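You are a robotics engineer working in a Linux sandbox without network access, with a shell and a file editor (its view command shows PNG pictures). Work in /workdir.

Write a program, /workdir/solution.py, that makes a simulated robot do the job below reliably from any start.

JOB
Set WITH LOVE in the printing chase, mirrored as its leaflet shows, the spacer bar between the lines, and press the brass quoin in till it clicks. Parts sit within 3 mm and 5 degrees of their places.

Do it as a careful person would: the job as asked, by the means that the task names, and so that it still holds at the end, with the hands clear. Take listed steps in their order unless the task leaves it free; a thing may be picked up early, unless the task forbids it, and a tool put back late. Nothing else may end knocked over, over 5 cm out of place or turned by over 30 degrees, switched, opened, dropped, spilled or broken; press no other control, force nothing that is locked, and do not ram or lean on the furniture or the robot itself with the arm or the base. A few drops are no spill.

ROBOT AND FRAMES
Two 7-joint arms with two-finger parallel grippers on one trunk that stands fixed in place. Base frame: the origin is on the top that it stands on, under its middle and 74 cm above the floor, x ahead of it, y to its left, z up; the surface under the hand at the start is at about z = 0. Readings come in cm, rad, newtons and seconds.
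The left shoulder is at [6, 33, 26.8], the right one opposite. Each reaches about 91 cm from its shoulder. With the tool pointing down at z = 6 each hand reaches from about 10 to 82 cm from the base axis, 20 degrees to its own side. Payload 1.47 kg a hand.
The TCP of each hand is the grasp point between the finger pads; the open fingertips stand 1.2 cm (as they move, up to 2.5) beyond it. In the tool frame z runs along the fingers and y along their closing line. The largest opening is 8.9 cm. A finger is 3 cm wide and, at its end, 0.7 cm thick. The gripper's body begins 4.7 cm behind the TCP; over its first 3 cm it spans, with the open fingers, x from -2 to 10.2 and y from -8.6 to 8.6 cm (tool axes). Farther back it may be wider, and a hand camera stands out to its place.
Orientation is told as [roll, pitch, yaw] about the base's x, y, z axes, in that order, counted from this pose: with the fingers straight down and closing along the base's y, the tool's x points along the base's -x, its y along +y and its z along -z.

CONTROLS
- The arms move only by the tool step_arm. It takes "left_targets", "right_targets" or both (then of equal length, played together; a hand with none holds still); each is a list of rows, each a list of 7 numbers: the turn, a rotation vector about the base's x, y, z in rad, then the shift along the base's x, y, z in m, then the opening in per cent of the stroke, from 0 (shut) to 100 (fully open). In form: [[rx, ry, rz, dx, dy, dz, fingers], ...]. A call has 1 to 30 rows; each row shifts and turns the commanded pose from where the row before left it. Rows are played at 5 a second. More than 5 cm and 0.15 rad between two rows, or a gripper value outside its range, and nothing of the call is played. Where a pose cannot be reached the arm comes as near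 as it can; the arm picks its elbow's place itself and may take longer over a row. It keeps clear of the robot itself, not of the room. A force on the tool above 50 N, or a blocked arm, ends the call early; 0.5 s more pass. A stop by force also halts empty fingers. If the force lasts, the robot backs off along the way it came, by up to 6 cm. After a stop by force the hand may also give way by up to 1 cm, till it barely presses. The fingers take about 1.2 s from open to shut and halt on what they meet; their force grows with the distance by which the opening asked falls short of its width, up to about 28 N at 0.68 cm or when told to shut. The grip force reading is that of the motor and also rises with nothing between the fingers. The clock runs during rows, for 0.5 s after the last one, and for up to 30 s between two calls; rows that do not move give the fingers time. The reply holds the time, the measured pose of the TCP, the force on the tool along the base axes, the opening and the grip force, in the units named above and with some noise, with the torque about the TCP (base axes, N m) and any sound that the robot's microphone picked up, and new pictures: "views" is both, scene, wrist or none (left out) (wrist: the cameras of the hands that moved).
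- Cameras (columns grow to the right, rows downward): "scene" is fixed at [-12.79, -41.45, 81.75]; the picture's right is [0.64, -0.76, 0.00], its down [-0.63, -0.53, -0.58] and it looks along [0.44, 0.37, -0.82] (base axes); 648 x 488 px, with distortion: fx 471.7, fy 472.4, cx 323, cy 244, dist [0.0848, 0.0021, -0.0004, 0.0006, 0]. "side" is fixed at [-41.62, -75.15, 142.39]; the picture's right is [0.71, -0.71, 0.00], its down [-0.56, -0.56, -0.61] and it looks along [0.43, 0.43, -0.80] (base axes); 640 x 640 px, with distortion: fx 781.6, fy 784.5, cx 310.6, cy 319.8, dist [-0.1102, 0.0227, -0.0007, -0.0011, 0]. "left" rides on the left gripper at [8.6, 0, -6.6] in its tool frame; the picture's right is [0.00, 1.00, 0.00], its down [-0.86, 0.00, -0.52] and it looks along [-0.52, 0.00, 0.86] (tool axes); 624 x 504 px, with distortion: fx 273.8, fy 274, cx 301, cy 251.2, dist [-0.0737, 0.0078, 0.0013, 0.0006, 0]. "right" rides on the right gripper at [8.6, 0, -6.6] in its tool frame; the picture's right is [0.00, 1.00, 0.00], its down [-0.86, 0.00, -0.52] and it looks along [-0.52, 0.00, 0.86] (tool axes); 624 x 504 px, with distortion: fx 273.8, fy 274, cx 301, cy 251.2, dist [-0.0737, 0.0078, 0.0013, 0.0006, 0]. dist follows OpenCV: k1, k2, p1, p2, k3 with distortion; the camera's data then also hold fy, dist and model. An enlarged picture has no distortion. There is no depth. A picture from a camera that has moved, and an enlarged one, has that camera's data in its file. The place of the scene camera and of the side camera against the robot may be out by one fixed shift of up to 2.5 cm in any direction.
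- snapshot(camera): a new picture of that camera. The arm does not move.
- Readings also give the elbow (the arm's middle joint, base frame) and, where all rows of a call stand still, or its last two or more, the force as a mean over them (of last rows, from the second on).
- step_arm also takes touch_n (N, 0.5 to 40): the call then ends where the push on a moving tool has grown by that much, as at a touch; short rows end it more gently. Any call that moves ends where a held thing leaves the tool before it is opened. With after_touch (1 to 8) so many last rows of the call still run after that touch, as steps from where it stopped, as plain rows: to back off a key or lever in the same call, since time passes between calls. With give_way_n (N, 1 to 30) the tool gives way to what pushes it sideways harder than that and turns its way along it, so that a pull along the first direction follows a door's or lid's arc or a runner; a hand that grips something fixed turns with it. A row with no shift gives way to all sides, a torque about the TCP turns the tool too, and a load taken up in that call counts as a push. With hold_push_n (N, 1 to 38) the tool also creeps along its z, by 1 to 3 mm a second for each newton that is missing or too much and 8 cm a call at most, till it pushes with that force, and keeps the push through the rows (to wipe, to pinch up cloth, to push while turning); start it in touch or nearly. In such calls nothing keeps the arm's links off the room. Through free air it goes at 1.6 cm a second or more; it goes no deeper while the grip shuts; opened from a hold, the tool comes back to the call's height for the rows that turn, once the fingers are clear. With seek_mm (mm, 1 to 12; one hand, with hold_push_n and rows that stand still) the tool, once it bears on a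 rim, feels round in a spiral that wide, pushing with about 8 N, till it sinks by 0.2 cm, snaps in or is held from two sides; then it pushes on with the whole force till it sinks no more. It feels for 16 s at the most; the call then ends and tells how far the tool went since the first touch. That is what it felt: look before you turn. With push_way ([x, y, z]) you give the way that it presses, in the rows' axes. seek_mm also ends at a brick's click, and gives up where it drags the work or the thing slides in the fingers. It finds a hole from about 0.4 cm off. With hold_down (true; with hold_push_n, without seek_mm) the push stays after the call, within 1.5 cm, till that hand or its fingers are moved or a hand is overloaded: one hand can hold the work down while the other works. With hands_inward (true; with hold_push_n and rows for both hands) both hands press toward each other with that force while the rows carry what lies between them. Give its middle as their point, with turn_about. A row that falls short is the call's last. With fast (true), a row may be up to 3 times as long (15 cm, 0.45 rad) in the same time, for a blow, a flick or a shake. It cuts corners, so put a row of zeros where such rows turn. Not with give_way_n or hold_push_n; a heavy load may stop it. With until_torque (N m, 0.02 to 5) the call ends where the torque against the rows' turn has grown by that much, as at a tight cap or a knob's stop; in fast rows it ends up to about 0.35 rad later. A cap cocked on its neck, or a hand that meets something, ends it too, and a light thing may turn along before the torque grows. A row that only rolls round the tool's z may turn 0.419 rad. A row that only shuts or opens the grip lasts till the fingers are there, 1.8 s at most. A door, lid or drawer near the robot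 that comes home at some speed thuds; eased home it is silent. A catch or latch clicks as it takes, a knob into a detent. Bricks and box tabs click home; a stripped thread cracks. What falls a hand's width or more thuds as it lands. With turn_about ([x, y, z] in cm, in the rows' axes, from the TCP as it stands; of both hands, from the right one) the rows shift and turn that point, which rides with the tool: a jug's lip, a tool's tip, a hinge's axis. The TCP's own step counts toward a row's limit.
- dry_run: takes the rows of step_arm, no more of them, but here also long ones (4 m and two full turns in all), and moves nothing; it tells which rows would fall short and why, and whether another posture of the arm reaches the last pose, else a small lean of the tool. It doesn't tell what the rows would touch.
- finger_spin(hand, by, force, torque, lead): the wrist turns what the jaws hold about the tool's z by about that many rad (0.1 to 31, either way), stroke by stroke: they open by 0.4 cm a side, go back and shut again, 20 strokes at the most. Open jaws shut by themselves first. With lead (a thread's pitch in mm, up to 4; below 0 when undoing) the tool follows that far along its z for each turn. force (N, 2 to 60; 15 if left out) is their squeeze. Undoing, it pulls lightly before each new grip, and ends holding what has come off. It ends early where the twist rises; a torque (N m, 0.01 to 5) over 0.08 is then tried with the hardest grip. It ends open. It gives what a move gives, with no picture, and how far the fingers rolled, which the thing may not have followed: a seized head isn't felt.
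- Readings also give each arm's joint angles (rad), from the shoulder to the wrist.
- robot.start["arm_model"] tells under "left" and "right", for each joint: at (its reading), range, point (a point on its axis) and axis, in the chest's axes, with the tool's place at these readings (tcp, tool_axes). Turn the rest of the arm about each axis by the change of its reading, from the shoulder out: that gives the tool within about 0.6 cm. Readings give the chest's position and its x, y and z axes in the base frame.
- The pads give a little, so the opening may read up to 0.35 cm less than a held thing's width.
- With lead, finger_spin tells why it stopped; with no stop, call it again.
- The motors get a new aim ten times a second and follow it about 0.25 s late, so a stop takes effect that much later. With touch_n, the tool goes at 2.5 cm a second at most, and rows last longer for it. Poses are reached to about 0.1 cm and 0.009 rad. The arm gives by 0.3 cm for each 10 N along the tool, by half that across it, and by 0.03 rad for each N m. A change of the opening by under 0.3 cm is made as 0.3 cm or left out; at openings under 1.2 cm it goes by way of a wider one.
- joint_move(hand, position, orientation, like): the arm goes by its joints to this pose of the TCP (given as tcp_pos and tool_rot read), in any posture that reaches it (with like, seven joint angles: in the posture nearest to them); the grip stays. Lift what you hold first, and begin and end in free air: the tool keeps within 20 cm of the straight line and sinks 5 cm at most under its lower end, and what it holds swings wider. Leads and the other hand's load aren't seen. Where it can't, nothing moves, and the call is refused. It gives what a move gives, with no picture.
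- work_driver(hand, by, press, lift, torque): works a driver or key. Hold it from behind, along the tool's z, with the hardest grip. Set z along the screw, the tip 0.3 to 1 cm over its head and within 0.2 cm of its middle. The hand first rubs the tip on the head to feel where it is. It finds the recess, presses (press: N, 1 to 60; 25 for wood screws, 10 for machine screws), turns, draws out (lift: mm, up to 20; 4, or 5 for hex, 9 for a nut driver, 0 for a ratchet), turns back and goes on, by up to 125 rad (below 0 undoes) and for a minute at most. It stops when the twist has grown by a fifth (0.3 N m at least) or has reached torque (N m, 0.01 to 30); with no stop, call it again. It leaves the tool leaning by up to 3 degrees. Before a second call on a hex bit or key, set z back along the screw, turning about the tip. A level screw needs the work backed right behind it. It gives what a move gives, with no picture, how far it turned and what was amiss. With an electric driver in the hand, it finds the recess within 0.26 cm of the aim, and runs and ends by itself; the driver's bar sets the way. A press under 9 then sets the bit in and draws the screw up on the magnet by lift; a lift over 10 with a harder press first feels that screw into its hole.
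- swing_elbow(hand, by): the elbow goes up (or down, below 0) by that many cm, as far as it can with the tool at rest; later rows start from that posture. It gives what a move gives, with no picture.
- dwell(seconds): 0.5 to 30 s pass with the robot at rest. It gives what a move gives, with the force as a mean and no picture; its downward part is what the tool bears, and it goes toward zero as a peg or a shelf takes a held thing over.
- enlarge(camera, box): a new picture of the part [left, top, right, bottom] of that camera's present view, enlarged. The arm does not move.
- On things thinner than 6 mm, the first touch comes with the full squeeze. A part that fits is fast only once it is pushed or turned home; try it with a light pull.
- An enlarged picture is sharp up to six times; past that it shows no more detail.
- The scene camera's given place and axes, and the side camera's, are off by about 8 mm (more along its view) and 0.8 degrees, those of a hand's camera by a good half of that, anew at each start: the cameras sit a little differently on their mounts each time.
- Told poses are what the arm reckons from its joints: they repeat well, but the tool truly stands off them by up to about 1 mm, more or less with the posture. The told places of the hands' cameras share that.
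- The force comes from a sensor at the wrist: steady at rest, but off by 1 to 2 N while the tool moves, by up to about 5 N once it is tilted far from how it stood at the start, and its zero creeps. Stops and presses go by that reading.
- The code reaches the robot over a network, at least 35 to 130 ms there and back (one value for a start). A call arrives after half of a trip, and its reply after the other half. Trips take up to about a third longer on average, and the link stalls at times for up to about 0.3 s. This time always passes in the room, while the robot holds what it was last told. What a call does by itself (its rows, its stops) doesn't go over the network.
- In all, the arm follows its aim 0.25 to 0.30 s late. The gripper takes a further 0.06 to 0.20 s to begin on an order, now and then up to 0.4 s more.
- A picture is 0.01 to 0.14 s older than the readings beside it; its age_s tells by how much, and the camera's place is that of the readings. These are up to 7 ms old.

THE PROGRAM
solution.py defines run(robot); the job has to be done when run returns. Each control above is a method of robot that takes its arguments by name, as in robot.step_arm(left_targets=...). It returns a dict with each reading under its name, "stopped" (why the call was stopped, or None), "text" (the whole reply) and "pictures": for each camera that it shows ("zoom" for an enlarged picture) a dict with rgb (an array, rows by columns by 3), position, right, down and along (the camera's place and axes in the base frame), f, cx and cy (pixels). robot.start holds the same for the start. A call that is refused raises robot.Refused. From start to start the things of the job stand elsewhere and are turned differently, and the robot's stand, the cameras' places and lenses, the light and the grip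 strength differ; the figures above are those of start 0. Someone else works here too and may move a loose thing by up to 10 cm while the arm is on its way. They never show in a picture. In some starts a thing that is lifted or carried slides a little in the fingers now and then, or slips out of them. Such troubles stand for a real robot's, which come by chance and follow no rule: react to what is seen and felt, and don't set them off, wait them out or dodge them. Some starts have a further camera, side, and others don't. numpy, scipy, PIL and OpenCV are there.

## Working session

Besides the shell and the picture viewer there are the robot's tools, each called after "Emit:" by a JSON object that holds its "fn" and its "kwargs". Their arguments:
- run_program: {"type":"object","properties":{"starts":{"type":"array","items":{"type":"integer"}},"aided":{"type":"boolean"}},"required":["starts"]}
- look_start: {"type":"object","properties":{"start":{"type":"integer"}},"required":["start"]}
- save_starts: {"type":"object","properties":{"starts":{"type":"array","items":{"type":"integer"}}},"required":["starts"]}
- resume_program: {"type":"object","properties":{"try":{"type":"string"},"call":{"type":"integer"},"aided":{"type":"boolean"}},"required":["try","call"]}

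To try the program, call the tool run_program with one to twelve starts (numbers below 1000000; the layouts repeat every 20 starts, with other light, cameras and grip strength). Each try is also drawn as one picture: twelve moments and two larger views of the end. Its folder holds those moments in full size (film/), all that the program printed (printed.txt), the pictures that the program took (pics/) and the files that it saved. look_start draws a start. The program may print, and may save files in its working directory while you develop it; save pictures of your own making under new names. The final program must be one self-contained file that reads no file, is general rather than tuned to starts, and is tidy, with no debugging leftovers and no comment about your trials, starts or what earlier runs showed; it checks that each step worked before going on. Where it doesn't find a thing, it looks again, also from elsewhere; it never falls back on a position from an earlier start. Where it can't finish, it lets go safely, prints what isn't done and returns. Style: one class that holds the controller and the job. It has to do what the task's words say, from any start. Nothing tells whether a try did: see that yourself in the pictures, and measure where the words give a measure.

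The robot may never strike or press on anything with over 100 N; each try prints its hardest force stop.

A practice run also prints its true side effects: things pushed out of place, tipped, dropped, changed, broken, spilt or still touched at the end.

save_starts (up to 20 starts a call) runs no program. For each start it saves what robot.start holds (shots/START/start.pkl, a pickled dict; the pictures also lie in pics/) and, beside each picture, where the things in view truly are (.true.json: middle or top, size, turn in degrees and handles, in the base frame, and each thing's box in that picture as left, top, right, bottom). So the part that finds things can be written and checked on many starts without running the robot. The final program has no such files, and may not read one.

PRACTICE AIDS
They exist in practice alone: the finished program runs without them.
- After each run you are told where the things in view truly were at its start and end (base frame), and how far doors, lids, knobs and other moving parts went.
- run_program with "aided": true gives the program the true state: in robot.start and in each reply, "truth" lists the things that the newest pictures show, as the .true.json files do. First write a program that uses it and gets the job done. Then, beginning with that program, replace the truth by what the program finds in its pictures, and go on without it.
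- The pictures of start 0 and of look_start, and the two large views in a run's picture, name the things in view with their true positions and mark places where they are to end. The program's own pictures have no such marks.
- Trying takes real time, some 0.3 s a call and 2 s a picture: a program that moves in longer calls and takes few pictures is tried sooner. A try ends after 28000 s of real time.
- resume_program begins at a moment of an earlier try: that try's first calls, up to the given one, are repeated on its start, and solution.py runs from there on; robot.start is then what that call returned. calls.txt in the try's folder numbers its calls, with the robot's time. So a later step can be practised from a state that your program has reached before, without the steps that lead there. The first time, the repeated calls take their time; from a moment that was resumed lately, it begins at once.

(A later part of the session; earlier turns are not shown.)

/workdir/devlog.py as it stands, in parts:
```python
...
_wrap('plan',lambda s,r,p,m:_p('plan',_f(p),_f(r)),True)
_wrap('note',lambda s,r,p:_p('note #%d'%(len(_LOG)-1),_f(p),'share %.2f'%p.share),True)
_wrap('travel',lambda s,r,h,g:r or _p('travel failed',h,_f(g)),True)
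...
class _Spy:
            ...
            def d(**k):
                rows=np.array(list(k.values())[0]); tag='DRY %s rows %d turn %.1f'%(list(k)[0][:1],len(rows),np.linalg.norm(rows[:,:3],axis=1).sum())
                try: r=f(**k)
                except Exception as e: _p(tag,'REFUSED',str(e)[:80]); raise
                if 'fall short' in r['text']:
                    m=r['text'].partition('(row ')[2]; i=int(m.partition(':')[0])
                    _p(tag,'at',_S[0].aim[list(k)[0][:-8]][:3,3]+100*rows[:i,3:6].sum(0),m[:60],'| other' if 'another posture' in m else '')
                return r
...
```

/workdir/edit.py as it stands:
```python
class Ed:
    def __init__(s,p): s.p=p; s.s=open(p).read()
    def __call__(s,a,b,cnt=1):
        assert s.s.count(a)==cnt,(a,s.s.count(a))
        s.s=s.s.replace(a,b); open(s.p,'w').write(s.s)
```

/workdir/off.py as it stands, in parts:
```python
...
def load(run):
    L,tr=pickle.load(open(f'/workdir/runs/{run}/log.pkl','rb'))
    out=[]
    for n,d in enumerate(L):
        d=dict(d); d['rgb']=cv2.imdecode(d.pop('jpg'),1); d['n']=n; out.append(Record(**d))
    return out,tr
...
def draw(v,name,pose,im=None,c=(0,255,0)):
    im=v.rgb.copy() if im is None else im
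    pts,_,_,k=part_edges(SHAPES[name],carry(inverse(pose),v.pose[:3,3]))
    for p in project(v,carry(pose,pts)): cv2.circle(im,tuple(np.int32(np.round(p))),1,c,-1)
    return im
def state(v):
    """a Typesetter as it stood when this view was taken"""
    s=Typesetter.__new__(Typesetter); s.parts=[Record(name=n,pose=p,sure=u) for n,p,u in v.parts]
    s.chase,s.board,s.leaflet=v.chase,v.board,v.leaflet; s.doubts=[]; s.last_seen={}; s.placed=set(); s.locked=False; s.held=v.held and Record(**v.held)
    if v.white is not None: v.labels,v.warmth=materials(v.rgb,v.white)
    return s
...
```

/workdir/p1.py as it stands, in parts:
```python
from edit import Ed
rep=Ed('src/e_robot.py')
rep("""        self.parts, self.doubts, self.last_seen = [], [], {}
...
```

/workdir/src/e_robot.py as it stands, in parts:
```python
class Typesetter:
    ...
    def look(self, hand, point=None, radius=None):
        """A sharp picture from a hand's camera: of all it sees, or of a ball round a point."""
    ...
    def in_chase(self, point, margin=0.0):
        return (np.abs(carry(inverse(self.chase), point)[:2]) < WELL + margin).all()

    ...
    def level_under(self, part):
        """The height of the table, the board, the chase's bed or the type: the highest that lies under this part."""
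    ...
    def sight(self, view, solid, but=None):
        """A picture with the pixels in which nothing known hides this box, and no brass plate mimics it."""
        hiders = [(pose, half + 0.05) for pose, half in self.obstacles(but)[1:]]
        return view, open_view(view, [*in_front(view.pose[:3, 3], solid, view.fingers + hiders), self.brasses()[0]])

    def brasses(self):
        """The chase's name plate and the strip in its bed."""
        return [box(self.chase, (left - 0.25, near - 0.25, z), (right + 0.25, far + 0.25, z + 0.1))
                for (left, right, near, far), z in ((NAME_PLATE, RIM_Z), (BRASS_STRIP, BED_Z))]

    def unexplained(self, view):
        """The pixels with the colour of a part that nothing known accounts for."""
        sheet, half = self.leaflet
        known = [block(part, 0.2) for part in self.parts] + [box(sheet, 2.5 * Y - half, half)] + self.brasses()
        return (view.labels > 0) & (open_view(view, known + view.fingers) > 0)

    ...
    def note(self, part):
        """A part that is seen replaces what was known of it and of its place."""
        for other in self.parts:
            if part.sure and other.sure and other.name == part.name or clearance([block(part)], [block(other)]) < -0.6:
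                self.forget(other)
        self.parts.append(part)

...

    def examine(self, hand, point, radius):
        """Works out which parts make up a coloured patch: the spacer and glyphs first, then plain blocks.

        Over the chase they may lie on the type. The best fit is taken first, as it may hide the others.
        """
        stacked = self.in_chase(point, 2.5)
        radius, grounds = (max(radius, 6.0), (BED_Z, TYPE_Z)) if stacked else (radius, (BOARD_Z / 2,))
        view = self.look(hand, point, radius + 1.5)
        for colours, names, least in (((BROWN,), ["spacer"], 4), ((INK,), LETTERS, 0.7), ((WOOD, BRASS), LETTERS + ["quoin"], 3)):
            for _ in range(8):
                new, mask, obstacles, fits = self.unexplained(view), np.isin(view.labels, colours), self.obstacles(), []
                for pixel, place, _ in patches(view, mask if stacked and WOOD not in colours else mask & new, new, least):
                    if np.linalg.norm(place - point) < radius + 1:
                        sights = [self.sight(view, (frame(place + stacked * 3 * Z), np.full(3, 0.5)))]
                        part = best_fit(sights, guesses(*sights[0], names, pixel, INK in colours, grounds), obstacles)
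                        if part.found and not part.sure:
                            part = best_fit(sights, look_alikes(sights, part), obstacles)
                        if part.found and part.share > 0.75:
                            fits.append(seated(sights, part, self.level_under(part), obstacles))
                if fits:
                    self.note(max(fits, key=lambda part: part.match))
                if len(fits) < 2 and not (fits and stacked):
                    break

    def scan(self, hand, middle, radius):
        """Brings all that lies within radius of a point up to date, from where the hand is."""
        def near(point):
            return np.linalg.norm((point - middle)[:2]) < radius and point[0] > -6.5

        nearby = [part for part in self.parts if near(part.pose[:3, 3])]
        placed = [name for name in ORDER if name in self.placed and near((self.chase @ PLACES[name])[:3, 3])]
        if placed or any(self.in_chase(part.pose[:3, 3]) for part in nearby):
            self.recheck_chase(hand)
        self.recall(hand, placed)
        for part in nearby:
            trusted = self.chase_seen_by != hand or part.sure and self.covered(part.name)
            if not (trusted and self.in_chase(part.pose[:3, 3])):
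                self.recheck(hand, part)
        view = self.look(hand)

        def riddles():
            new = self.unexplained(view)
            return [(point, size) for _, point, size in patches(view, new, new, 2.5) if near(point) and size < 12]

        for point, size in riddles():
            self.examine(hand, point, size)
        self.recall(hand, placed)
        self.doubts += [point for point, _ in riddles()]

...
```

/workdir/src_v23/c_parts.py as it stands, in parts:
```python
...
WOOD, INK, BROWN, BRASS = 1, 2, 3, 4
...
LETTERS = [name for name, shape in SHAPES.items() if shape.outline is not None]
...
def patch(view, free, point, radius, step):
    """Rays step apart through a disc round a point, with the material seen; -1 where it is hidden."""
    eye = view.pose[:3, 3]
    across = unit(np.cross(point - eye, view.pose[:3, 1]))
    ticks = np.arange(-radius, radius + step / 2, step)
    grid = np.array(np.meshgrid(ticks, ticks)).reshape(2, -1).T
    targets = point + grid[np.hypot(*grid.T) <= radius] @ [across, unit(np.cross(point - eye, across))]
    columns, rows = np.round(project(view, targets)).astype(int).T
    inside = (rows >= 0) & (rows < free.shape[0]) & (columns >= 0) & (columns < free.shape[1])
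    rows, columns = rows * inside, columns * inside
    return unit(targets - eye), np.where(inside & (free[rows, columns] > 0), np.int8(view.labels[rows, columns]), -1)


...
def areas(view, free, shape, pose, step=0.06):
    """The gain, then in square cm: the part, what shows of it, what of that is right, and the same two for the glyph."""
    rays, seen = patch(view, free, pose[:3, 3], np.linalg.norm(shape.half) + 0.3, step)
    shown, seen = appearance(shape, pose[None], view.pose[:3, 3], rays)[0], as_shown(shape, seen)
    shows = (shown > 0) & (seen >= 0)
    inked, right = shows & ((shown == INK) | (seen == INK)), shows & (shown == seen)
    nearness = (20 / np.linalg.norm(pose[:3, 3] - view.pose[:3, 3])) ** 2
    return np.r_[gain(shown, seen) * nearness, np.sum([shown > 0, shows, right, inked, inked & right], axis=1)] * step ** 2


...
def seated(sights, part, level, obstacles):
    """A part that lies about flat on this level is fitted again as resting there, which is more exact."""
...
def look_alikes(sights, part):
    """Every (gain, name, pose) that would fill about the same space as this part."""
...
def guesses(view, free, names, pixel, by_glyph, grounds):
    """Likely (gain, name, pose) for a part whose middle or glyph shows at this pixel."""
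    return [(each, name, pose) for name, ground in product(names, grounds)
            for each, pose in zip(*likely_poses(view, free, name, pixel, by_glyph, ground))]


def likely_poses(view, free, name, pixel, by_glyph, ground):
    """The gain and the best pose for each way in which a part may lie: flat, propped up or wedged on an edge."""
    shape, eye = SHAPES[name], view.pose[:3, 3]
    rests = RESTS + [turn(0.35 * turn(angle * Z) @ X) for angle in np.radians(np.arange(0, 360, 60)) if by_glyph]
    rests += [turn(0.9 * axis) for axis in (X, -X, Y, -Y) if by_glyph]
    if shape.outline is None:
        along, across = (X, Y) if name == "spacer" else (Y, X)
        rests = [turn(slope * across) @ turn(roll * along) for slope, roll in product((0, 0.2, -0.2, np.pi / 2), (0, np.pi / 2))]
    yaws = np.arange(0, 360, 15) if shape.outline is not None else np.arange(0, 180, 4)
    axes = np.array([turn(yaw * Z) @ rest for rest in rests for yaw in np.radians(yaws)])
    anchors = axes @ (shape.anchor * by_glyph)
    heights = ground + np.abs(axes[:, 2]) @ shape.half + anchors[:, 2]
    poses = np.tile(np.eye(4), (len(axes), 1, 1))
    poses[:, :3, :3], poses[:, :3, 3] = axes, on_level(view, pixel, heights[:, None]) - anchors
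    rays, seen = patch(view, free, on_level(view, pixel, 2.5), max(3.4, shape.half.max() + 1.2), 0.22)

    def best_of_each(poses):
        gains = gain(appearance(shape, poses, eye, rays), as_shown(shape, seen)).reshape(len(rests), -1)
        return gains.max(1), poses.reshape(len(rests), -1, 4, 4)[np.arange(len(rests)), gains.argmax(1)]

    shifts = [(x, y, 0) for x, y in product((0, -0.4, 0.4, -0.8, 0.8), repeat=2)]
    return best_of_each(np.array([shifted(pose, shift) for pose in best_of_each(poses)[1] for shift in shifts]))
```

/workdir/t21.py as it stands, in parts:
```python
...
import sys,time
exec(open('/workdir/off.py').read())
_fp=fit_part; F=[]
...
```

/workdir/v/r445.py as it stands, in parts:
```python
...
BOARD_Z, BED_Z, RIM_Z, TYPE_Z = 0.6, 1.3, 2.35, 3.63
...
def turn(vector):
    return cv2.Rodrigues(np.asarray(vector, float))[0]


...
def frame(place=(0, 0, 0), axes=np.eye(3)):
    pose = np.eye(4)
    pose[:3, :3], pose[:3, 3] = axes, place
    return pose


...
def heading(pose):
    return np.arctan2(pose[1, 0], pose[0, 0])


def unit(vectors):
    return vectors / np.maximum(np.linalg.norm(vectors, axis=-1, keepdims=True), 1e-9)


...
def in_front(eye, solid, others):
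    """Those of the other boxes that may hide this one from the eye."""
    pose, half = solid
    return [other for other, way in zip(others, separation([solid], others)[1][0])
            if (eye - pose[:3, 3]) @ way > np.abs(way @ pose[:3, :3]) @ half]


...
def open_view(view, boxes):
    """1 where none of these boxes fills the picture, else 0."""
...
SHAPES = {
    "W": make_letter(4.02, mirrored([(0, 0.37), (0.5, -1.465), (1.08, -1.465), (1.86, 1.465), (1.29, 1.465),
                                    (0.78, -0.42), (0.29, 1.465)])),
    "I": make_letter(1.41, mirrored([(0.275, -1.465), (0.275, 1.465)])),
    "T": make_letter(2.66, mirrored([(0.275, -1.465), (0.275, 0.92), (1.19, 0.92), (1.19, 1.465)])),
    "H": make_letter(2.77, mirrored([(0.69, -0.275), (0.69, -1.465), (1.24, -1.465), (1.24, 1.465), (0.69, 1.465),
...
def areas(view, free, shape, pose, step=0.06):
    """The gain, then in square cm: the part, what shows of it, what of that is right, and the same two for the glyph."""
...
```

View /workdir/v/s.png

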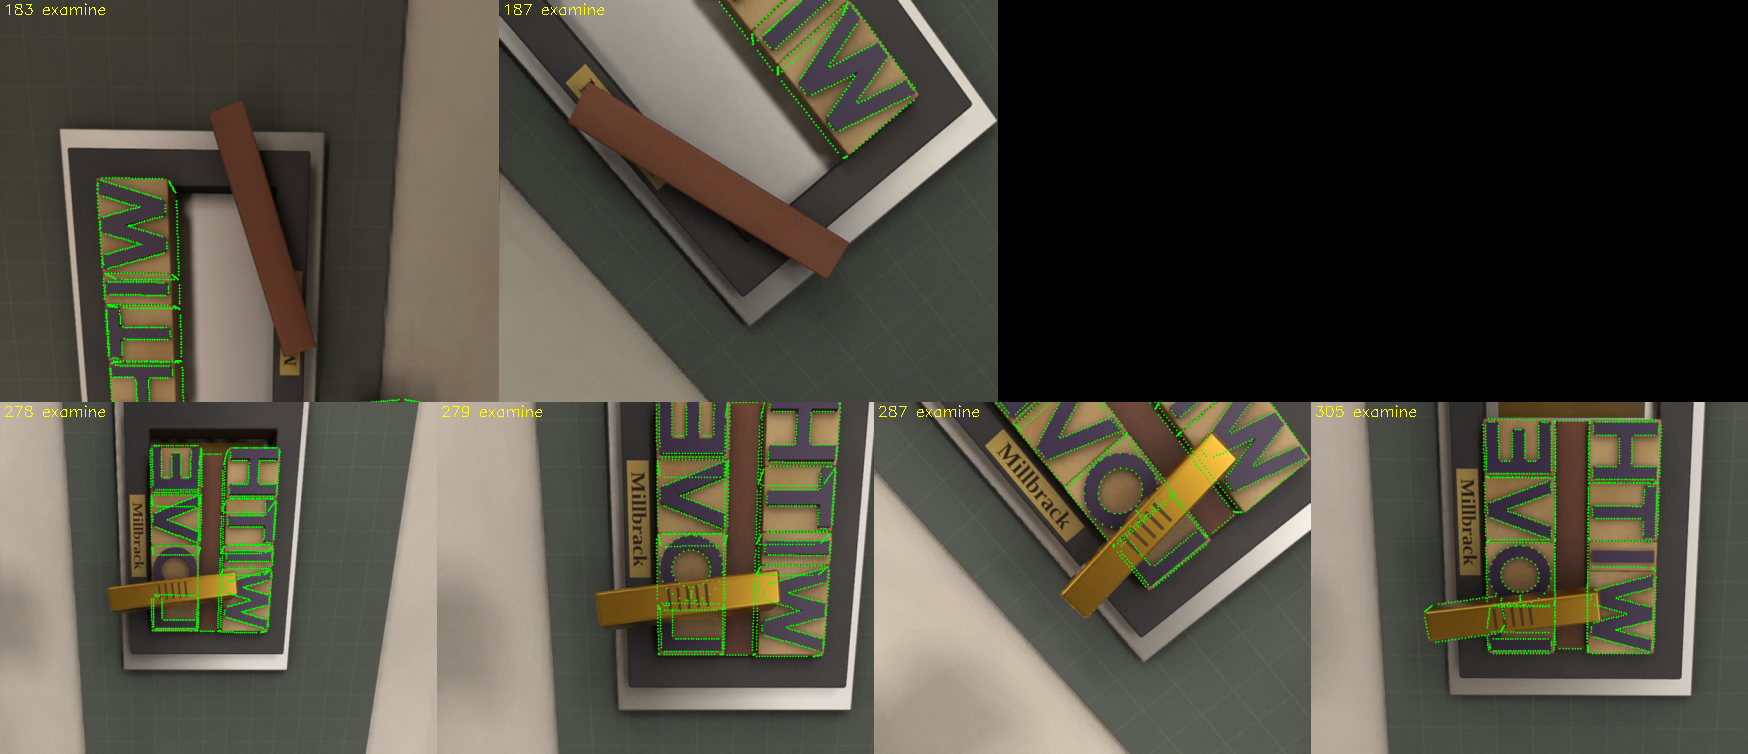

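```bash
cd /workdir; cat off.py; cat > t22.py <<'E'
"""verbose examine"""
import sys,time
exec(open('/workdir/off.py').read())
_bf=best_fit
def best_fit(sights,options,obstacles):
    p=_bf(sights,options,obstacles)
    v,free=sights[0]
    print('   best',p.name,p.pose[:3,3].round(2),'z.z %.2f'%p.pose[2,2],'yaw %.0f'%np.degrees(heading(p.pose)),'found',p.found,'sure',p.sure,'share %.2f'%p.share,'match',p.match,'areas',areas(v,free,SHAPES[p.name],p.pose).round(1))
    return p
_pa=patches
def patches(*a):
    for x in _pa(*a):
        print('  patch',x[0].round(0),x[1].round(1),'%.1f'%x[2]); yield x
for a in sys.argv[1:]:
  run,N=a.split(':'); L,_=load(run)
  for n in map(int,N.split(',')):
    v=L[n]; s=state(v); s.look=lambda *a:v; old=list(s.parts); t=time.time()
    print(run,n,v.point.round(1))
    s.examine(v.hand,v.point,4)
    print('%.1fs'%(time.time()-t),[(p.name,bool(p.sure),p.pose[:3,3].round(2).tolist(),round(p.pose[2,2],2)) for p in s.parts if not any(p is o for o in old)])
    pal=np.uint8([(40,40,40),(230,200,150),(90,60,200),(150,60,30),(255,220,0)])
    cv2.imwrite('v/lab%d.png'%n,np.hstack([v.rgb,pal[v.labels]])[...,::-1])
E
python t22.py 032_start463:183,187 032_start460:279,287
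```

```text
import glob,pickle,json,show,os
src=''.join(open(f).read() for f in sorted(glob.glob('/workdir/src/*.py')))
exec(compile(src,'main','exec'))
np.set_printoptions(suppress=True,precision=3,linewidth=170)
def mkview(p,mount=np.eye(4),opening=8.88):
    told=frame(p['position'],Rotation.from_matrix(np.array([p['right'],p['down'],p['along']]).T).as_matrix())
    tool=told@inverse(frame(CAMERA_PLACE,CAMERA_AXES))
    return Record(rgb=p['rgb'],told=told,pose=told@mount,f=p['f'],centre=np.array([p['cx'],p['cy']]),fingers=finger_boxes(tool,opening),tool=tool)
def load(run):
    L,tr=pickle.load(open(f'/workdir/runs/{run}/log.pkl','rb'))
    out=[]
    for n,d in enumerate(L):
        d=dict(d); d['rgb']=cv2.imdecode(d.pop('jpg'),1); d['n']=n; out.append(Record(**d))
    return out,tr
RUNS=[os.path.basename(os.path.dirname(f)) for f in sorted(glob.glob('/workdir/runs/00[67]*/log.pkl'))]
def draw(v,name,pose,im=None,c=(0,255,0)):
    im=v.rgb.copy() if im is None else im
    pts,_,_,k=part_edges(SHAPES[name],carry(inverse(pose),v.pose[:3,3]))
    for p in project(v,carry(pose,pts)): cv2.circle(im,tuple(np.int32(np.round(p))),1,c,-1)
    return im
def state(v):
    """a Typesetter as it stood when this view was taken"""
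    s=Typesetter.__new__(Typesetter); s.parts=[Record(name=n,pose=p,sure=u) for n,p,u in v.parts]
    s.chase,s.board,s.leaflet=v.chase,v.board,v.leaflet; s.doubts=[]; s.last_seen={}; s.placed=set(); s.locked=False; s.held=v.held and Record(**v.held)
    if v.white is not None: v.labels,v.warmth=materials(v.rgb,v.white)
    return s
def shown(L,n):
    """view n with what was believed just after it"""
    v=L[n]; w=L[min(n+1,len(L)-1)]; im=v.rgb.copy()
    for name,p,u in w.parts: draw(v,name,p,im)
    if w.held and v.held: draw(v,w.held['name'],v.tool@inverse(w.held['grip']),im,(0,255,255))
    if v.by[0]=='recheck_chase':
        for p in project(v,carry(w.chase,chase_edges(carry(inverse(w.chase),v.pose[:3,3]))[0])): cv2.circle(im,tuple(np.int32(np.round(p))),1,(255,0,0),-1)
    return im
032_start463 183 [27.1 -3.3  1.8]
  patch [328. 282.] [26.6 -1.8  1.8] 6.8
   best spacer [26.39 -0.91  3.11] z.z 1.00 yaw 109 found True sure True share 0.70 match 126 areas [ 8.8 18.9 13.3 12.8  0.   0. ]
1.1s []
032_start463 187 [26.9 -2.3  1.8]
  patch [260. 226.] [26.3 -0.4  1.8] 6.7
   best spacer [26.45 -0.75  3.06] z.z 1.00 yaw 109 found True sure True share 0.55 match 103 areas [ 7.  18.8 10.3 10.   0.   0. ]
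0.8s []
032_start460 279 [21.1 -5.   1.8]
  patch [362. 219.] [22.8 -3.4  1.8] 1.9
   best U [22.85 -5.33  5.41] z.z 0.63 yaw -174 found True sure False share 0.68 match 80 areas [ 6.1 10.4  7.   6.3  2.3  1.7]
   best U [22.9  -5.29  5.31] z.z 0.64 yaw -175 found True sure False share 0.69 match 77 areas [ 6.3 10.4  7.1  6.4  2.4  1.8]
  patch [312. 272.] [21.  -5.1  1.8] 3.8
   best quoin [22.13 -5.84  2.72] z.z 0.07 yaw 25 found True sure False share 0.76 match 23 areas [ 7.7 16.8 12.9 11.8  0.1  0. ]
   best quoin [22.33 -5.83  3.16] z.z 1.00 yaw 96 found True sure True share 0.74 match 73 areas [ 7.8 14.5 10.7 10.5  0.   0. ]
4.6s []
032_start460 287 [19.4 -6.6  1.8]
  patch [314. 258.] [19.5 -6.6  1.8] 2.2
   best I [20.35 -6.22  4.73] z.z -1.00 yaw -82 found True sure False share 0.75 match 43 areas [3.5 5.4 4.  3.9 0.  0. ]
   best I [20.37 -6.24  4.69] z.z -1.00 yaw 97 found True sure False share 0.75 match 41 areas [3.5 5.4 4.  4.  0.  0. ]
1.4s []
```

```bash
cd /workdir; python - <<'E'
import cv2,numpy as np
a=[cv2.imread('v/lab%d.png'%n) for n in (279,287)]
cv2.imwrite('v/s.png',cv2.resize(np.hstack(a),None,fx=0.6,fy=0.6,interpolation=cv2.INTER_AREA))
E
cat src/b_pictures.py | sed -n 1,120p
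```

```text
# ---------------------------------------------------------------- pictures

def project(view, points):
    local = carry(inverse(view.pose), points)
    return local[..., :2] / np.maximum(local[..., 2:], 0.3) * view.f + view.centre


def on_level(view, pixels, height):
    """Where the rays through these pixels meet a level plane."""
    flat = (np.asarray(pixels, float) - view.centre) / view.f
    rays = np.concatenate([flat, np.ones_like(flat[..., :1])], axis=-1) @ view.pose[:3, :3].T
    return view.pose[:3, 3] + rays * (height - view.pose[2, 3]) / np.minimum(rays[..., 2:], -1e-3)


def sample(image, pixels):
    """The image's values at these pixels, zero outside it."""
    where = np.float32(pixels).reshape(len(pixels), -1, 2)
    values = cv2.remap(image, where, None, cv2.INTER_LINEAR)
    return values.reshape(pixels.shape[:-1] + image.shape[2:])


def paint(image, pixels, value):
    cv2.fillPoly(image, [np.int32(np.round(pixels * 8))], value, shift=3)


def open_view(view, boxes):
    """1 where none of these boxes fills the picture, else 0."""
    free = np.ones(view.rgb.shape[:2], np.float32)
    border = np.float32(rectangle(-2, free.shape[1] + 2, -2, free.shape[0] + 2))
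    for solid in boxes:
        points = corners(solid)
        depths = carry(inverse(view.pose), points)[:, 2] - 1.5
        cuts = [points[i] + (points[k] - points[i]) * depths[i] / (depths[i] - depths[k])
                for i, k in combinations(range(8), 2) if depths[i] * depths[k] < 0]
        if cuts or depths[0] > 0:
            hull = cv2.convexHull(np.float32(project(view, [*points[depths > 0], *cuts])))
            area, shown = cv2.intersectConvexConvex(hull, border)
            if area > 0:
                paint(free, shown[:, 0], 0)
    return free


def tints(rgb):
    """Redness and yellowness, as log ratios that don't depend on the brightness."""
    logs = np.log(cv2.GaussianBlur(np.float32(rgb), (0, 0), 0.7) + 8)
    return logs[..., :2] - logs[..., 1:]


def cross_sections(view, image, points, ways, outward, offsets):
    """The image across each edge point, from inside to outside, with the pixels and normals."""
    pixels = project(view, points)
    tangents = unit(project(view, points + 0.01 * ways) - pixels)
    normals = tangents[:, ::-1] * (1, -1)
    normals *= np.where(((project(view, points + 0.01 * outward) - pixels) * normals).sum(1) < 0, -1, 1)[:, None]
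    across = pixels[:, None] + offsets[:, None] * normals[:, None]
    return sum(sample(image, across + k * tangents[:, None]) for k in (-1.5, 0, 1.5)) / 3, pixels, normals


def peaks(curves, offsets):
    """Place and height of each curve's top; the height is 0 where the top is at an end."""
    rows, best = np.arange(len(curves)), curves.argmax(1)
    middle = np.clip(best, 1, curves.shape[1] - 2)
    before, top, after = (curves[rows, middle + k] for k in (-1, 0, 1))
    fine = np.clip((after - before) / np.maximum(2 * (2 * top - before - after), 1e-9), -0.5, 0.5)
    return offsets[middle] + fine * (offsets[1] - offsets[0]), np.where(best == middle, top, 0)


def settle(pose, sightings, prior, spread, scatter):
    """Moves a pose till its edge points lie on the edges seen.

    A sighting is (view, points in the pose's frame, pixels seen, normals). spread tells how far
    the pose may stray from prior, scatter (cm) from where on an edge counts as a wrong one.
    Gives the pose and each point's miss in cm.
    """
    for _ in range(4):
        slopes, misses = [], []
        for view, points, seen, normals in sightings:
            world = carry(pose, points)
            local = carry(inverse(view.pose), world)
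            flat = local[:, :2] / local[:, 2:]
            way = np.c_[normals, -(normals * flat).sum(1)] @ view.pose[:3, :3].T
            slopes.append(np.c_[way, np.cross(world - pose[:3, 3], way)])
            misses.append((((seen - view.centre) / view.f - flat) * normals).sum(1) * local[:, 2])
        slopes, misses = np.vstack(slopes), np.concatenate(misses)
        weights = 1 / (1 + (misses / scatter) ** 2) ** 2 / (3 * scatter) ** 2
        hold = np.diag(1 / np.square(spread)) if np.ndim(spread) == 1 else spread
        step = np.linalg.solve(slopes.T @ (slopes * weights[:, None]) + hold,
                               slopes.T @ (weights * misses) + hold @ difference(prior, pose))
        pose = nudged(pose, step)
    return pose, misses - slopes @ step


# ---------------------------------------------------------------- the chase in a picture

def spot_chase(view, near, span, yaws):
    """The pose within span of a point that looks most like the chase, and how well it does."""
    scale, pad = 5, 12
    ticks = np.arange(-(span + pad) * scale, (span + pad) * scale + 1) / scale
    plan = np.stack([*np.meshgrid(ticks + near[0], ticks + near[1]), np.full((len(ticks),) * 2, RIM_Z)], -1)
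    pixels = project(view, plan)
    light = np.log(cv2.blur(np.float32(view.rgb).mean(2), (3, 3)) + 20)
    tint = tints(view.rgb)
    image = sample(np.dstack([light, tint[..., 1] - 0.5 * tint[..., 0]]), pixels)
    free = sample(open_view(view, view.fingers), pixels) > 0.99
    image[~free] = np.median(image[free], axis=0)
    eye = view.pose[:3, 3]

    def drawn(outline, height, yaw):
        points = raised(outline, height) @ turn(yaw * Z).T + np.r_[near[:2], 0]
        points += (eye - points) * (RIM_Z - height) / (eye[2] - height)
        return np.float32((points[:, :2] - near[:2] + pad) * scale)

    best = (-1.0, None)
    for yaw in yaws:
        pattern = np.zeros((2 * pad * scale + 1,) * 2 + (2,), np.float32)
        rim, well = ([drawn(centred(half), z, yaw) for z in (BED_Z, RIM_Z)] for half in (RIM, WELL))
        paint(pattern, drawn(centred(BED), BED_Z, yaw), (0.5, 0))
        paint(pattern, cv2.convexHull(np.vstack(rim))[:, 0], (-0.5, 0))
```

View /workdir/v/s.png

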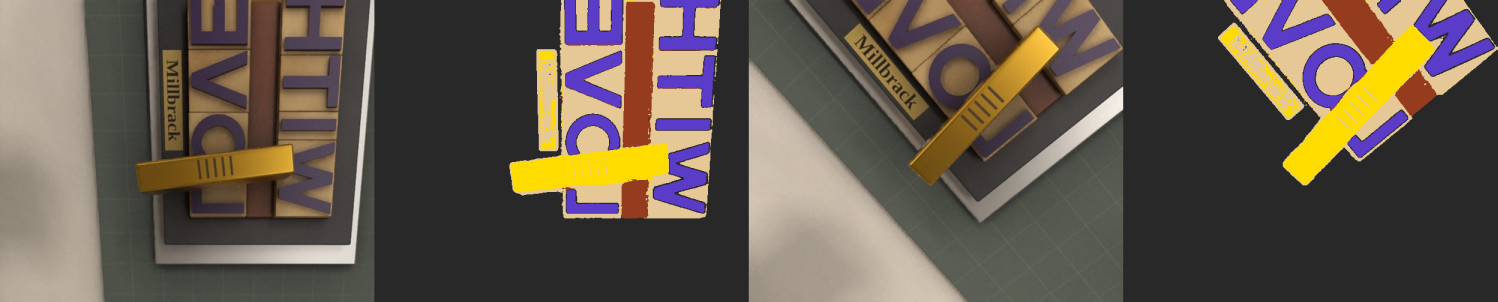

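```bash
cd /workdir; cp -r src src_v24; python - <<'E'
from edit import Ed
rep=Ed('src/e_robot.py')
rep('''        """A picture with the pixels in which nothing known hides this box, and no brass plate mimics it."""
        hiders = [(pose, half + 0.05) for pose, half in self.obstacles(but)[1:]]
        return view, open_view(view, [*in_front(view.pose[:3, 3], solid, view.fingers + hiders), self.brasses()[0]])
''','''        """A picture with a mask: 0 where something known hides this box, -1 where the name plate mimics it, else 1."""
        hiders = [(pose, half + 0.05) for pose, half in self.obstacles(but)[1:]]
        free = open_view(view, in_front(view.pose[:3, 3], solid, view.fingers + hiders))
        free[(open_view(view, self.brasses()[:1]) == 0) & np.isin(view.labels, (WOOD, BRASS))] = -1
        return view, free
''')
rep('''        for colours, names, least in (((BROWN,), ["spacer"], 4), ((INK,), LETTERS, 0.7), ((WOOD, BRASS), LETTERS + ["quoin"], 3)):
            for _ in range(8):
                new, mask, obstacles, fits = self.unexplained(view), np.isin(view.labels, colours), self.obstacles(), []
                for pixel, place, _ in patches(view, mask if stacked and WOOD not in colours else mask & new, new, least):
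''','''        brass = [((BRASS,), ["quoin"], 1.0)] if stacked else []
        for colours, names, least in (((BROWN,), ["spacer"], 4), *brass, ((INK,), LETTERS, 0.7), ((WOOD, BRASS), LETTERS + ["quoin"], 3)):
            for _ in range(8):
                new, mask, obstacles, fits = self.unexplained(view), np.isin(view.labels, colours), self.obstacles(), []
                seeds = list(patches(view, mask & new, new, least))
                if stacked and WOOD not in colours:
                    seeds += [seed for seed in patches(view, mask, new, least) if all(abs(seed[2] - size) > 0.1 for _, _, size in seeds)]
                for pixel, place, _ in seeds:
''')
rep=Ed('src/c_parts.py')
rep('''    """Rays step apart through a disc round a point, with the material seen; -1 where it is hidden."""''',
'''    """Rays step apart through a disc round a point, with the material seen; -1 where it is hidden, -2 where mimicked."""''')
rep('''    rows, columns = rows * inside, columns * inside
    return unit(targets - eye), np.where(inside & (free[rows, columns] > 0), np.int8(view.labels[rows, columns]), -1)''',
'''    rows, columns = rows * inside, columns * inside
    shows = np.int8(free[rows, columns] * inside)
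    return unit(targets - eye), np.where(shows > 0, np.int8(view.labels[rows, columns]), shows - 1)''')
rep('''np.sum([shown > 0, shows, right, inked, inked & right], axis=1)] * step ** 2''','''np.sum([whole, shows, right, inked, inked & right], axis=1)] * step ** 2''')
rep('''    shows = (shown > 0) & (seen >= 0)
''','''    whole, shows = (shown > 0) & (seen >= -1), (shown > 0) & (seen >= 0)
''')
E
python t22.py 032_start463:183,187 032_start460:279,287 032_start473:229,258,288 2>&1 | cut -c1-170; cat t17.py t19.py t21.py
```

```text
032_start463 183 [27.1 -3.3  1.8]
  patch [315. 243.] [27.1 -3.2  1.8] 5.9
  patch [328. 282.] [26.6 -1.8  1.8] 6.8
   best spacer [26.63 -1.6   3.08] z.z 1.00 yaw 109 found True sure True share 1.00 match 129 areas [11.1 18.8 18.8 17.3  0.   0. ]
   best spacer [26.39 -0.91  3.08] z.z 1.00 yaw 109 found True sure True share 1.00 match 143 areas [12.8 18.8 18.8 18.3  0.   0. ]
3.2s [('spacer', True, [26.39, -0.91, 3.08], np.float64(1.0))]
032_start463 187 [26.9 -2.3  1.8]
  patch [316. 259.] [26.9 -2.3  1.8] 5.5
  patch [260. 226.] [26.3 -0.4  1.8] 6.7
   best spacer [26.63 -1.29  3.09] z.z 1.00 yaw 109 found True sure True share 1.00 match 125 areas [11.7 18.8 18.8 17.5  0.   0. ]
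   best spacer [26.45 -0.76  3.06] z.z 1.00 yaw 109 found True sure True share 0.84 match 118 areas [10.8 18.7 15.6 15.3  0.   0. ]
3.2s [('spacer', True, [26.63, -1.29, 3.09], np.float64(1.0))]
032_start460 279 [21.1 -5.   1.8]
  patch [301. 282.] [20.6 -5.4  1.8] 3.4
  patch [361. 281.] [22.8 -5.4  1.8] 4.9
   best quoin [21.62 -6.11  4.64] z.z 1.00 yaw 96 found True sure True share 0.81 match 39 areas [ 6.4 13.8 11.2  9.3  0.   0. ]
   best quoin [22.63 -5.98  4.63] z.z 1.00 yaw 96 found True sure True share 1.00 match 77 areas [11.4 13.8 13.8 13.6  0.   0. ]
  patch [329. 231.] [21.6 -3.8  1.8] 0.8
  patch [362. 219.] [22.8 -3.4  1.8] 1.9
   best O [22.92 -4.74  5.21] z.z 0.91 yaw 161 found True sure True share 0.52 match 32 areas [ 5.2 11.4  5.9  5.2  2.5  1.9]
   best O [22.81 -4.36  2.55] z.z 1.00 yaw -89 found True sure True share 0.57 match 42 areas [ 5.2 11.2  6.4  5.9  2.8  2.4]
8.2s [('quoin', True, [22.62, -5.98, 4.61], np.float64(1.0))]
032_start460 287 [19.4 -6.6  1.8]
  patch [315. 258.] [19.5 -6.6  1.8] 2.2
  patch [394. 174.] [22.9 -6.2  1.8] 5.5
   best quoin [20.29 -6.16  5.24] z.z -0.00 yaw 98 found True sure False share 0.92 match 51 areas [3.1 4.7 4.4 3.8 0.  0. ]
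   best quoin [20.28 -6.08  5.23] z.z 0.00 yaw -82 found True sure False share 0.92 match 15 areas [3.1 4.7 4.3 3.8 0.  0. ]
   best quoin [22.59 -5.98  4.71] z.z 1.00 yaw 97 found True sure True share 1.00 match 77 areas [11.1 12.4 12.4 12.4  0.   0. ]
2.5s [('quoin', True, [22.59, -5.99, 4.6], np.float64(1.0))]
032_start473 229 [29.1  1.3  1.8]
  patch [291. 359.] [30.1  4.5  1.8] 3.1
  patch [286. 360.] [30.2  4.6  1.8] 3.2
   best spacer [29.89  5.48  6.72] z.z -0.00 yaw -105 found False sure False share 1.00 match 7 areas [1.8 4.7 4.7 3.2 0.  0. ]
  patch [286. 216.] [30.2 -0.4  1.8] 1.2
  patch [379. 249.] [26.8  0.7  1.8] 1.6
  patch [224. 197.] [32.4 -1.1  1.8] 3.8
  patch [376. 238.] [26.9  0.3  1.8] 1.9
   best V [29.87  0.52  4.91] z.z 0.77 yaw -90 found True sure True share 0.90 match 110 areas [10.1 12.5 11.2 10.8  2.3  2. ]
   best V [27.96  1.13  5.65] z.z 0.55 yaw -89 found False sure False share 1.00 match 87 areas [ 7.  10.9 10.9  9.2  2.7  1.5]
   best T [30.44  0.22  5.21] z.z 0.95 yaw -113 found False sure False share 0.85 match 35 areas [ 5.8 11.3  9.6  7.7  3.7  2.3]
   best V [27.96  1.12  5.64] z.z 0.55 yaw -89 found False sure False share 1.00 match 88 areas [ 7.  10.9 10.9  9.2  2.7  1.5]
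  patch [383. 244.] [26.7  0.5  1.8] 1.4
  patch [376. 238.] [26.9  0.3  1.8] 1.9
   best O [27.93  0.67  2.84] z.z 0.99 yaw 88 found True sure True share 0.51 match 48 areas [ 4.5 11.9  6.   5.4  2.3  2. ]
   best O [27.76  0.63  2.47] z.z 1.00 yaw 90 found True sure True share 0.56 match 68 areas [ 4.8 11.2  6.3  5.8  2.3  2.1]
18.2s [('V', True, [29.87, 0.52, 4.91], np.float64(0.77))]
032_start473 258 [29.1  1.3  1.8]
  patch [286. 366.] [30.1  4.7  1.8] 2.8
  patch [283. 370.] [30.2  4.8  1.8] 3.0
   best spacer [30.22  4.08  6.73] z.z 0.02 yaw -86 found False sure False share 0.99 match 78 areas [1.7 9.6 9.5 6.5 0.  0. ]
   best spacer [30.23  3.97  6.71] z.z 0.02 yaw -83 found True sure True share 1.00 match 94 areas [2.7 7.6 7.6 6.5 0.  0. ]
  patch [387. 237.] [26.8  0.7  1.8] 1.7
  patch [285. 229.] [30.1  0.4  1.8] 1.3
  patch [217. 199.] [32.2 -0.5  1.8] 3.7
  patch [387. 236.] [26.8  0.6  1.8] 1.7
   best V [27.96  0.68  5.5 ] z.z 0.57 yaw -90 found False sure False share 1.00 match 73 areas [ 3.5 10.6 10.5  9.1  2.8  1.5]
   best V [29.91  0.51  5.  ] z.z 0.78 yaw -89 found True sure True share 1.00 match 129 areas [ 5.7 11.7 11.7 11.2  3.1  2.7]
   best W [32.63 -0.47  2.44] z.z 1.00 yaw 90 found False sure False share 0.78 match 133 areas [ 3.5 13.8 10.8  8.8  6.2  4.5]
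  patch [391. 236.] [26.7  0.6  1.8] 1.5
  patch [387. 236.] [26.8  0.6  1.8] 1.7
   best O [27.84  0.56  3.26] z.z 0.99 yaw 91 found True sure True share 0.48 match 60 areas [ 2.3 11.   5.3  4.9  2.2  1.9]
   best O [27.83  0.56  3.25] z.z 0.99 yaw -89 found True sure True share 0.48 match 62 areas [ 2.3 11.   5.3  4.9  2.2  1.9]
14.3s [('spacer', True, [30.23, 3.97, 6.71], np.float64(0.02)), ('V', True, [29.91, 0.51, 5.0], np.float64(0.78))]
032_start473 288 [29.   1.8  1.8]
  patch [249. 307.] [29.9  4.8  1.8] 3.3
  patch [241. 300.] [30.3  4.8  1.8] 3.8
   best spacer [29.3   3.21  4.78] z.z 0.06 yaw 93 found False sure False share 0.87 match 104 areas [ 0.8 19.5 17.   9.5  0.   0. ]
   best spacer [29.72  3.43  3.36] z.z 0.05 yaw 94 found False sure False share 0.91 match 89 areas [ 0.7 19.4 17.5  9.8  0.   0. ]
  patch [369. 287.] [27.6  0.7  1.8] 2.0
  patch [371. 284.] [27.7  0.6  1.8] 2.0
   best U [28.    0.66  5.19] z.z 0.09 yaw -99 found True sure False share 1.00 match 87 areas [3.5 9.6 9.6 8.7 2.1 1.4]
   best U [28.04  0.69  5.13] z.z 0.11 yaw -95 found True sure False share 1.00 match 92 areas [3.6 9.7 9.7 8.9 2.1 1.4]
6.8s [('U', False, [28.04, 0.69, 5.13], np.float64(0.11))]
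"""redo all examine views of runs, compare with online"""
import sys,time
exec(open('/workdir/off.py').read())
for run in sys.argv[1:]:
    L,_=load(run); n=bad=0; t=time.time()
    for v in L[:-1]:
        if v.by[0]!='examine' or v.t>200: continue
        s=state(v); s.look=lambda *a:v; old=list(s.parts)
        s.examine(v.hand,v.point,4)
        new=[p for p in s.parts if not any(p is o for o in old)]
        on=[q for q in L[v.n+1].parts if not any(q[0]==o.name and np.allclose(q[1],o.pose) for o in old)]
        n+=1
        same=len(new)==len(on) and all(any(q[0]==p.name and q[2]==p.sure and np.linalg.norm(q[1][:3,3]-p.pose[:3,3])<.3 for q in on) for p in new)
        if not same: print(run,v.n,[(p.name,bool(p.sure),p.pose[:3,3].round(1).tolist()) for p in new],'online',[(q[0],bool(q[2]),q[1][:3,3].round(1).tolist()) for q in on])
    print(run,n,'views %.0fs'%(time.time()-t))
"""redo recheck views near the chase, compare with online"""
import sys,time
exec(open('/workdir/off.py').read())
for run in sys.argv[1:]:
    L,_=load(run); n=0; t=time.time(); D=[]
    for v in L[:-1]:
        if v.by[0]!='recheck': continue
        s=state(v); s.look=lambda *a:v
        part=min(s.parts,key=lambda p:np.linalg.norm(p.pose[:3,3]-v.point))
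        if not s.in_chase(part.pose[:3,3],3): continue
        s.recheck(v.hand,part); kept=any(p is part for p in s.parts)
        on=[q for q in L[v.n+1].parts if q[0]==part.name and np.linalg.norm(q[1][:3,3]-v.point)<1.5]
        n+=1
        if kept!=bool(on): print(run,v.n,part.name,'now',kept,'online',bool(on))
        elif kept:
            d=difference(part.pose,on[0][1]); D.append(d)
            if np.linalg.norm(d[:3])>0.08 or np.linalg.norm(d[3:])>0.03: print(run,v.n,part.name,d.round(2),'off place now %.2f online %.2f'%(misplacement(part.name,inverse(s.chase)@part.pose)[0],misplacement(part.name,inverse(s.chase)@on[0][1])[0]))
    print(run,n,'views %.0fs'%(time.time()-t),np.std(D,0))
"""redo recheck views of the bars in their slots"""
import sys,time
exec(open('/workdir/off.py').read())
_fp=fit_part; F=[]
def fit_part(*a): r=_fp(*a); F.append(r); return r
for run in sys.argv[1:]:
    L,_=load(run); out=[]
    for v in L[:-1]:
        if v.by[0]!='recheck': continue
        part=min((Record(name=n,pose=p,sure=u) for n,p,u in v.parts),key=lambda p:np.linalg.norm(p.pose[:3,3]-v.point))
        if part.name in LETTERS or misplacement(part.name,inverse(v.chase)@part.pose)[0]>1: continue
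        s=state(v); s.look=lambda *a:v; part=s.named(part.name); F.clear()
        if part is None: continue
        r=s.recheck(v.hand,part); kept=any(p is part for p in s.parts)
        if F:
            m=misplacement(part.name,inverse(s.chase)@part.pose)
            out.append('%s%d%s %.2f/%.2f r%.2f'%(part.name[0],v.n,'' if r else ' HID' if kept else ' LOST',*m,F[1].score/max(F[0].score,1e-3) if len(F)>1 else 0))
    print(run[:3],run[9:],' | '.join(out))
```

```bash
cd /workdir; grep -a "note.*<spacer.*tilt [6-9][0-9]\.[0-9]>" runs/*/printed.txt | awk '{ if ($0 ~ / [4-9]\.[0-9]* *\] yaw/) print}' | cut -c1-140 | head; echo; (python t19.py 032_start461 032_start466 > /tmp/a.txt 2>&1 &) ; python t19.py 032_start472 032_start478 2>&1 | cut -c1-160; sleep 5; cut -c1-160 /tmp/a.txt
```

```text
runs/032_start473/printed.txt:1084.1    note #258 <spacer [30.23  3.97  6.71] yaw -83.2 tilt 88.6> share 1.00

032_start472 142 spacer [ 0.    0.11  0.   -0.   -0.    0.  ] off place now 1.64 online 1.63
032_start472 71 views 27s [0.001 0.013 0.001 0.    0.    0.001]
032_start478 77 views 18s [0.002 0.002 0.001 0.001 0.001 0.002]
```

```bash
cd /workdir; cut -c1-160 /tmp/a.txt; python - <<'E'
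from edit import Ed
rep=Ed('src/c_parts.py')
rep('''        along, across = (X, Y) if name == "spacer" else (Y, X)
        rests = [turn(slope * across) @ turn(roll * along) for slope, roll in product((0, 0.2, -0.2, np.pi / 2), (0, np.pi / 2))]
''','''        along, across, slopes = (X, Y, (0, 0.2, -0.2)) if name == "spacer" else (Y, X, (0, 0.2, -0.2, np.pi / 2))
        rests = [turn(slope * across) @ turn(roll * along) for slope, roll in product(slopes, (0, np.pi / 2))]
''')
rep=Ed('src/e_robot.py')
s=open('src/e_robot.py').read()
a=s.index('    def examine('); b=s.index('    def scan(')
s=s[:a]+'''    def examine(self, hand, point, radius):
        """Works out which parts make up a coloured patch: the bars and glyphs first, then plain blocks.

        Over the chase they may lie on the type. The best fit is taken first, as it may hide the others.
        """
        stacked = self.in_chase(point, 2.5)
        radius, grounds = (max(radius, 6.0), (BED_Z, TYPE_Z)) if stacked else (radius, (BOARD_Z / 2,))
        view = self.look(hand, point, radius + 1.5)
        clues = [((BROWN,), ["spacer"], 4), *[((BRASS,), ["quoin"], 1)] * int(stacked),
                 ((INK,), LETTERS, 0.7), ((WOOD, BRASS), [*LETTERS, "quoin"], 3)]
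        for colours, names, least in clues:
            for _ in range(8):
                new, mask = self.unexplained(view), np.isin(view.labels, colours)
                seeds = list(patches(view, mask & new, new, least))
                if stacked and WOOD not in colours:  # the rest of a patch may lie in front of known parts
                    seeds += [seed for seed in patches(view, mask, new, least)
                              if all(np.linalg.norm(seed[1] - place) > 0.1 for _, place, _ in seeds)]
                fits = [self.identify(view, pixel, place + stacked * 3 * Z, names, INK in colours, grounds)
                        for pixel, place, _ in seeds if np.linalg.norm(place - point) < radius + 1]
                fits = [fit for fit in fits if fit]
                if fits:
                    self.note(max(fits, key=lambda part: part.match))
                if len(fits) < (1 if stacked else 2):
                    break

    def identify(self, view, pixel, place, names, by_glyph, grounds):
        """The part whose middle or glyph shows at this pixel, if one fits and most of it is in view."""
        sights, obstacles = [self.sight(view, (frame(place), np.full(3, 0.5)))], self.obstacles()
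        part = best_fit(sights, guesses(*sights[0], names, pixel, by_glyph, grounds), obstacles)
        if part.found and not part.sure:
            part = best_fit(sights, look_alikes(sights, part), obstacles)
        if part.found and part.share > 0.75:
            return seated(sights, part, self.level_under(part), obstacles)
        return None

'''+s[b:]
open('src/e_robot.py','w').write(s)
E
cat > t23.py <<'E'
"""redo all examine views over the chase, compare with online"""
import sys,time
exec(open('/workdir/off.py').read())
for run in sys.argv[1:]:
    L,_=load(run); n=0; t=time.time()
    for v in L[:-1]:
        if v.by[0]!='examine': continue
        s=state(v); s.look=lambda *a:v; old=list(s.parts)
        if not s.in_chase(v.point,2.5): continue
        s.examine(v.hand,v.point,4)
        new=[p for p in s.parts if not any(p is o for o in old)]
        on=[q for q in L[v.n+1].parts if not any(q[0]==o.name and np.allclose(q[1],o.pose) for o in old)]
        n+=1
        same=len(new)==len(on) and all(any(q[0]==p.name and q[2]==p.sure and np.linalg.norm(q[1][:3,3]-p.pose[:3,3])<.3 for q in on) for p in new)
        if not same: print(run[4:],v.n,[(p.name+'?'*(not p.sure),p.pose[:3,3].round(1).tolist()) for p in new],'online',[(q[0]+'?'*(not q[2]),q[1][:3,3].round(1).tolist()) for q in on])
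    print(run,n,'views %.0fs'%(time.time()-t))
E
(python t23.py 032_start460 032_start461 032_start466 032_start465 > /tmp/a.txt 2>&1 &) ; python t23.py 032_start463 032_start472 032_start478 032_start473 2>&1 | cut -c1-200; sleep 20; cut -c1-200 /tmp/a.txt
```

```text
032_start461 92 views 37s [0.006 0.001 0.    0.    0.    0.001]
032_start466 66 views 17s [0.002 0.001 0.002 0.    0.    0.001]
start463 70 [('I?', [29.1, 0.8, 2.0])] online []
start463 146 [('E?', [28.8, 6.0, 2.5])] online []
start463 183 [('spacer', [26.4, -0.9, 3.1])] online []
start463 187 [('spacer', [26.6, -1.3, 3.1])] online []
start463 200 [('spacer', [26.4, -0.9, 3.0])] online []
start463 225 [('spacer', [26.5, -0.8, 3.1])] online []
start463 240 [('spacer', [26.5, -0.9, 3.0])] online []
start463 263 [('spacer', [26.5, -0.7, 2.9])] online []
start463 278 [('spacer', [26.4, -0.8, 3.1])] online []
start463 301 [('spacer', [26.6, -1.1, 3.3])] online []
032_start463 13 views 40s
start472 220 [('spacer', [30.0, 3.9, 2.0]), ('V', [31.0, -2.5, 4.8])] online [('I', [32.4, 1.6, 2.4]), ('L', [27.6, -2.0, 2.5]), ('O', [27.6, 0.7, 2.5]), ('spacer', [30.1, 4.0, 3.2]), ('V', [31.0, -2.
start472 226 [] online [('spacer', [30.1, 2.3, 2.0])]
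032_start472 4 views 24s
start478 245 [('E', [28.0, 2.4, 4.8])] online [('W', [27.4, -1.3, 2.4]), ('H', [27.4, 6.2, 2.4]), ('spacer', [25.0, 2.2, 2.0]), ('O', [22.6, 0.6, 2.5]), ('V', [22.6, 3.6, 2.5]), ('E', [28.0, 2.4, 4.8]
032_start478 2 views 8s
start473 75 [('I?', [30.9, 2.1, 2.9])] online []
start473 229 [('V', [29.9, 0.5, 4.9])] online [('spacer', [30.2, 2.2, 2.0])]
start473 240 [('V', [29.9, 0.5, 5.0])] online [('spacer', [30.2, 2.2, 2.0])]
start473 258 [('V', [29.9, 0.5, 5.0])] online [('W', [32.6, -1.3, 2.4]), ('I', [32.6, 1.5, 2.4]), ('T', [32.6, 3.5, 2.4]), ('H', [32.6, 6.2, 2.4]), ('spacer', [30.2, 4.0, 6.7]), ('O', [27.8, 0.6, 2.4]
start473 276 [('V', [29.5, -0.1, 5.7])] online []
start473 288 [('U?', [28.0, 0.7, 5.1])] online [('L', [27.8, -2.1, 2.4]), ('spacer', [30.2, 2.2, 1.9]), ('O', [27.8, 0.6, 2.4])]
032_start473 8 views 77s
```

```bash
cd /workdir; cut -c1-200 /tmp/a.txt; cat > t24.py <<'E'
"""draw redo of examine"""
import sys
exec(open('/workdir/off.py').read())
ims=[]
for a in sys.argv[1:]:
  run,N=a.split(':'); L,_=load(run)
  for n in map(int,N.split(',')):
    v=L[n]; s=state(v); s.look=lambda *a:v; old=list(s.parts)
    s.examine(v.hand,v.point,4); im=v.rgb.copy()
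    for p in s.parts:
        if not any(p is o for o in old): draw(v,p.name,p.pose,im)
    cv2.putText(im,run[-3:]+':%d'%n,(5,20),0,0.7,(255,255,0),2); ims.append(cv2.resize(im,(468,378),interpolation=cv2.INTER_AREA))
while len(ims)%4: ims.append(ims[0]*0)
cv2.imwrite('v/s.png',np.vstack([np.hstack(ims[i:i+4]) for i in range(0,len(ims),4)])[...,::-1])
E
python t24.py 032_start463:70,146 032_start473:75 032_start472:226
```

```text
(no output)
```

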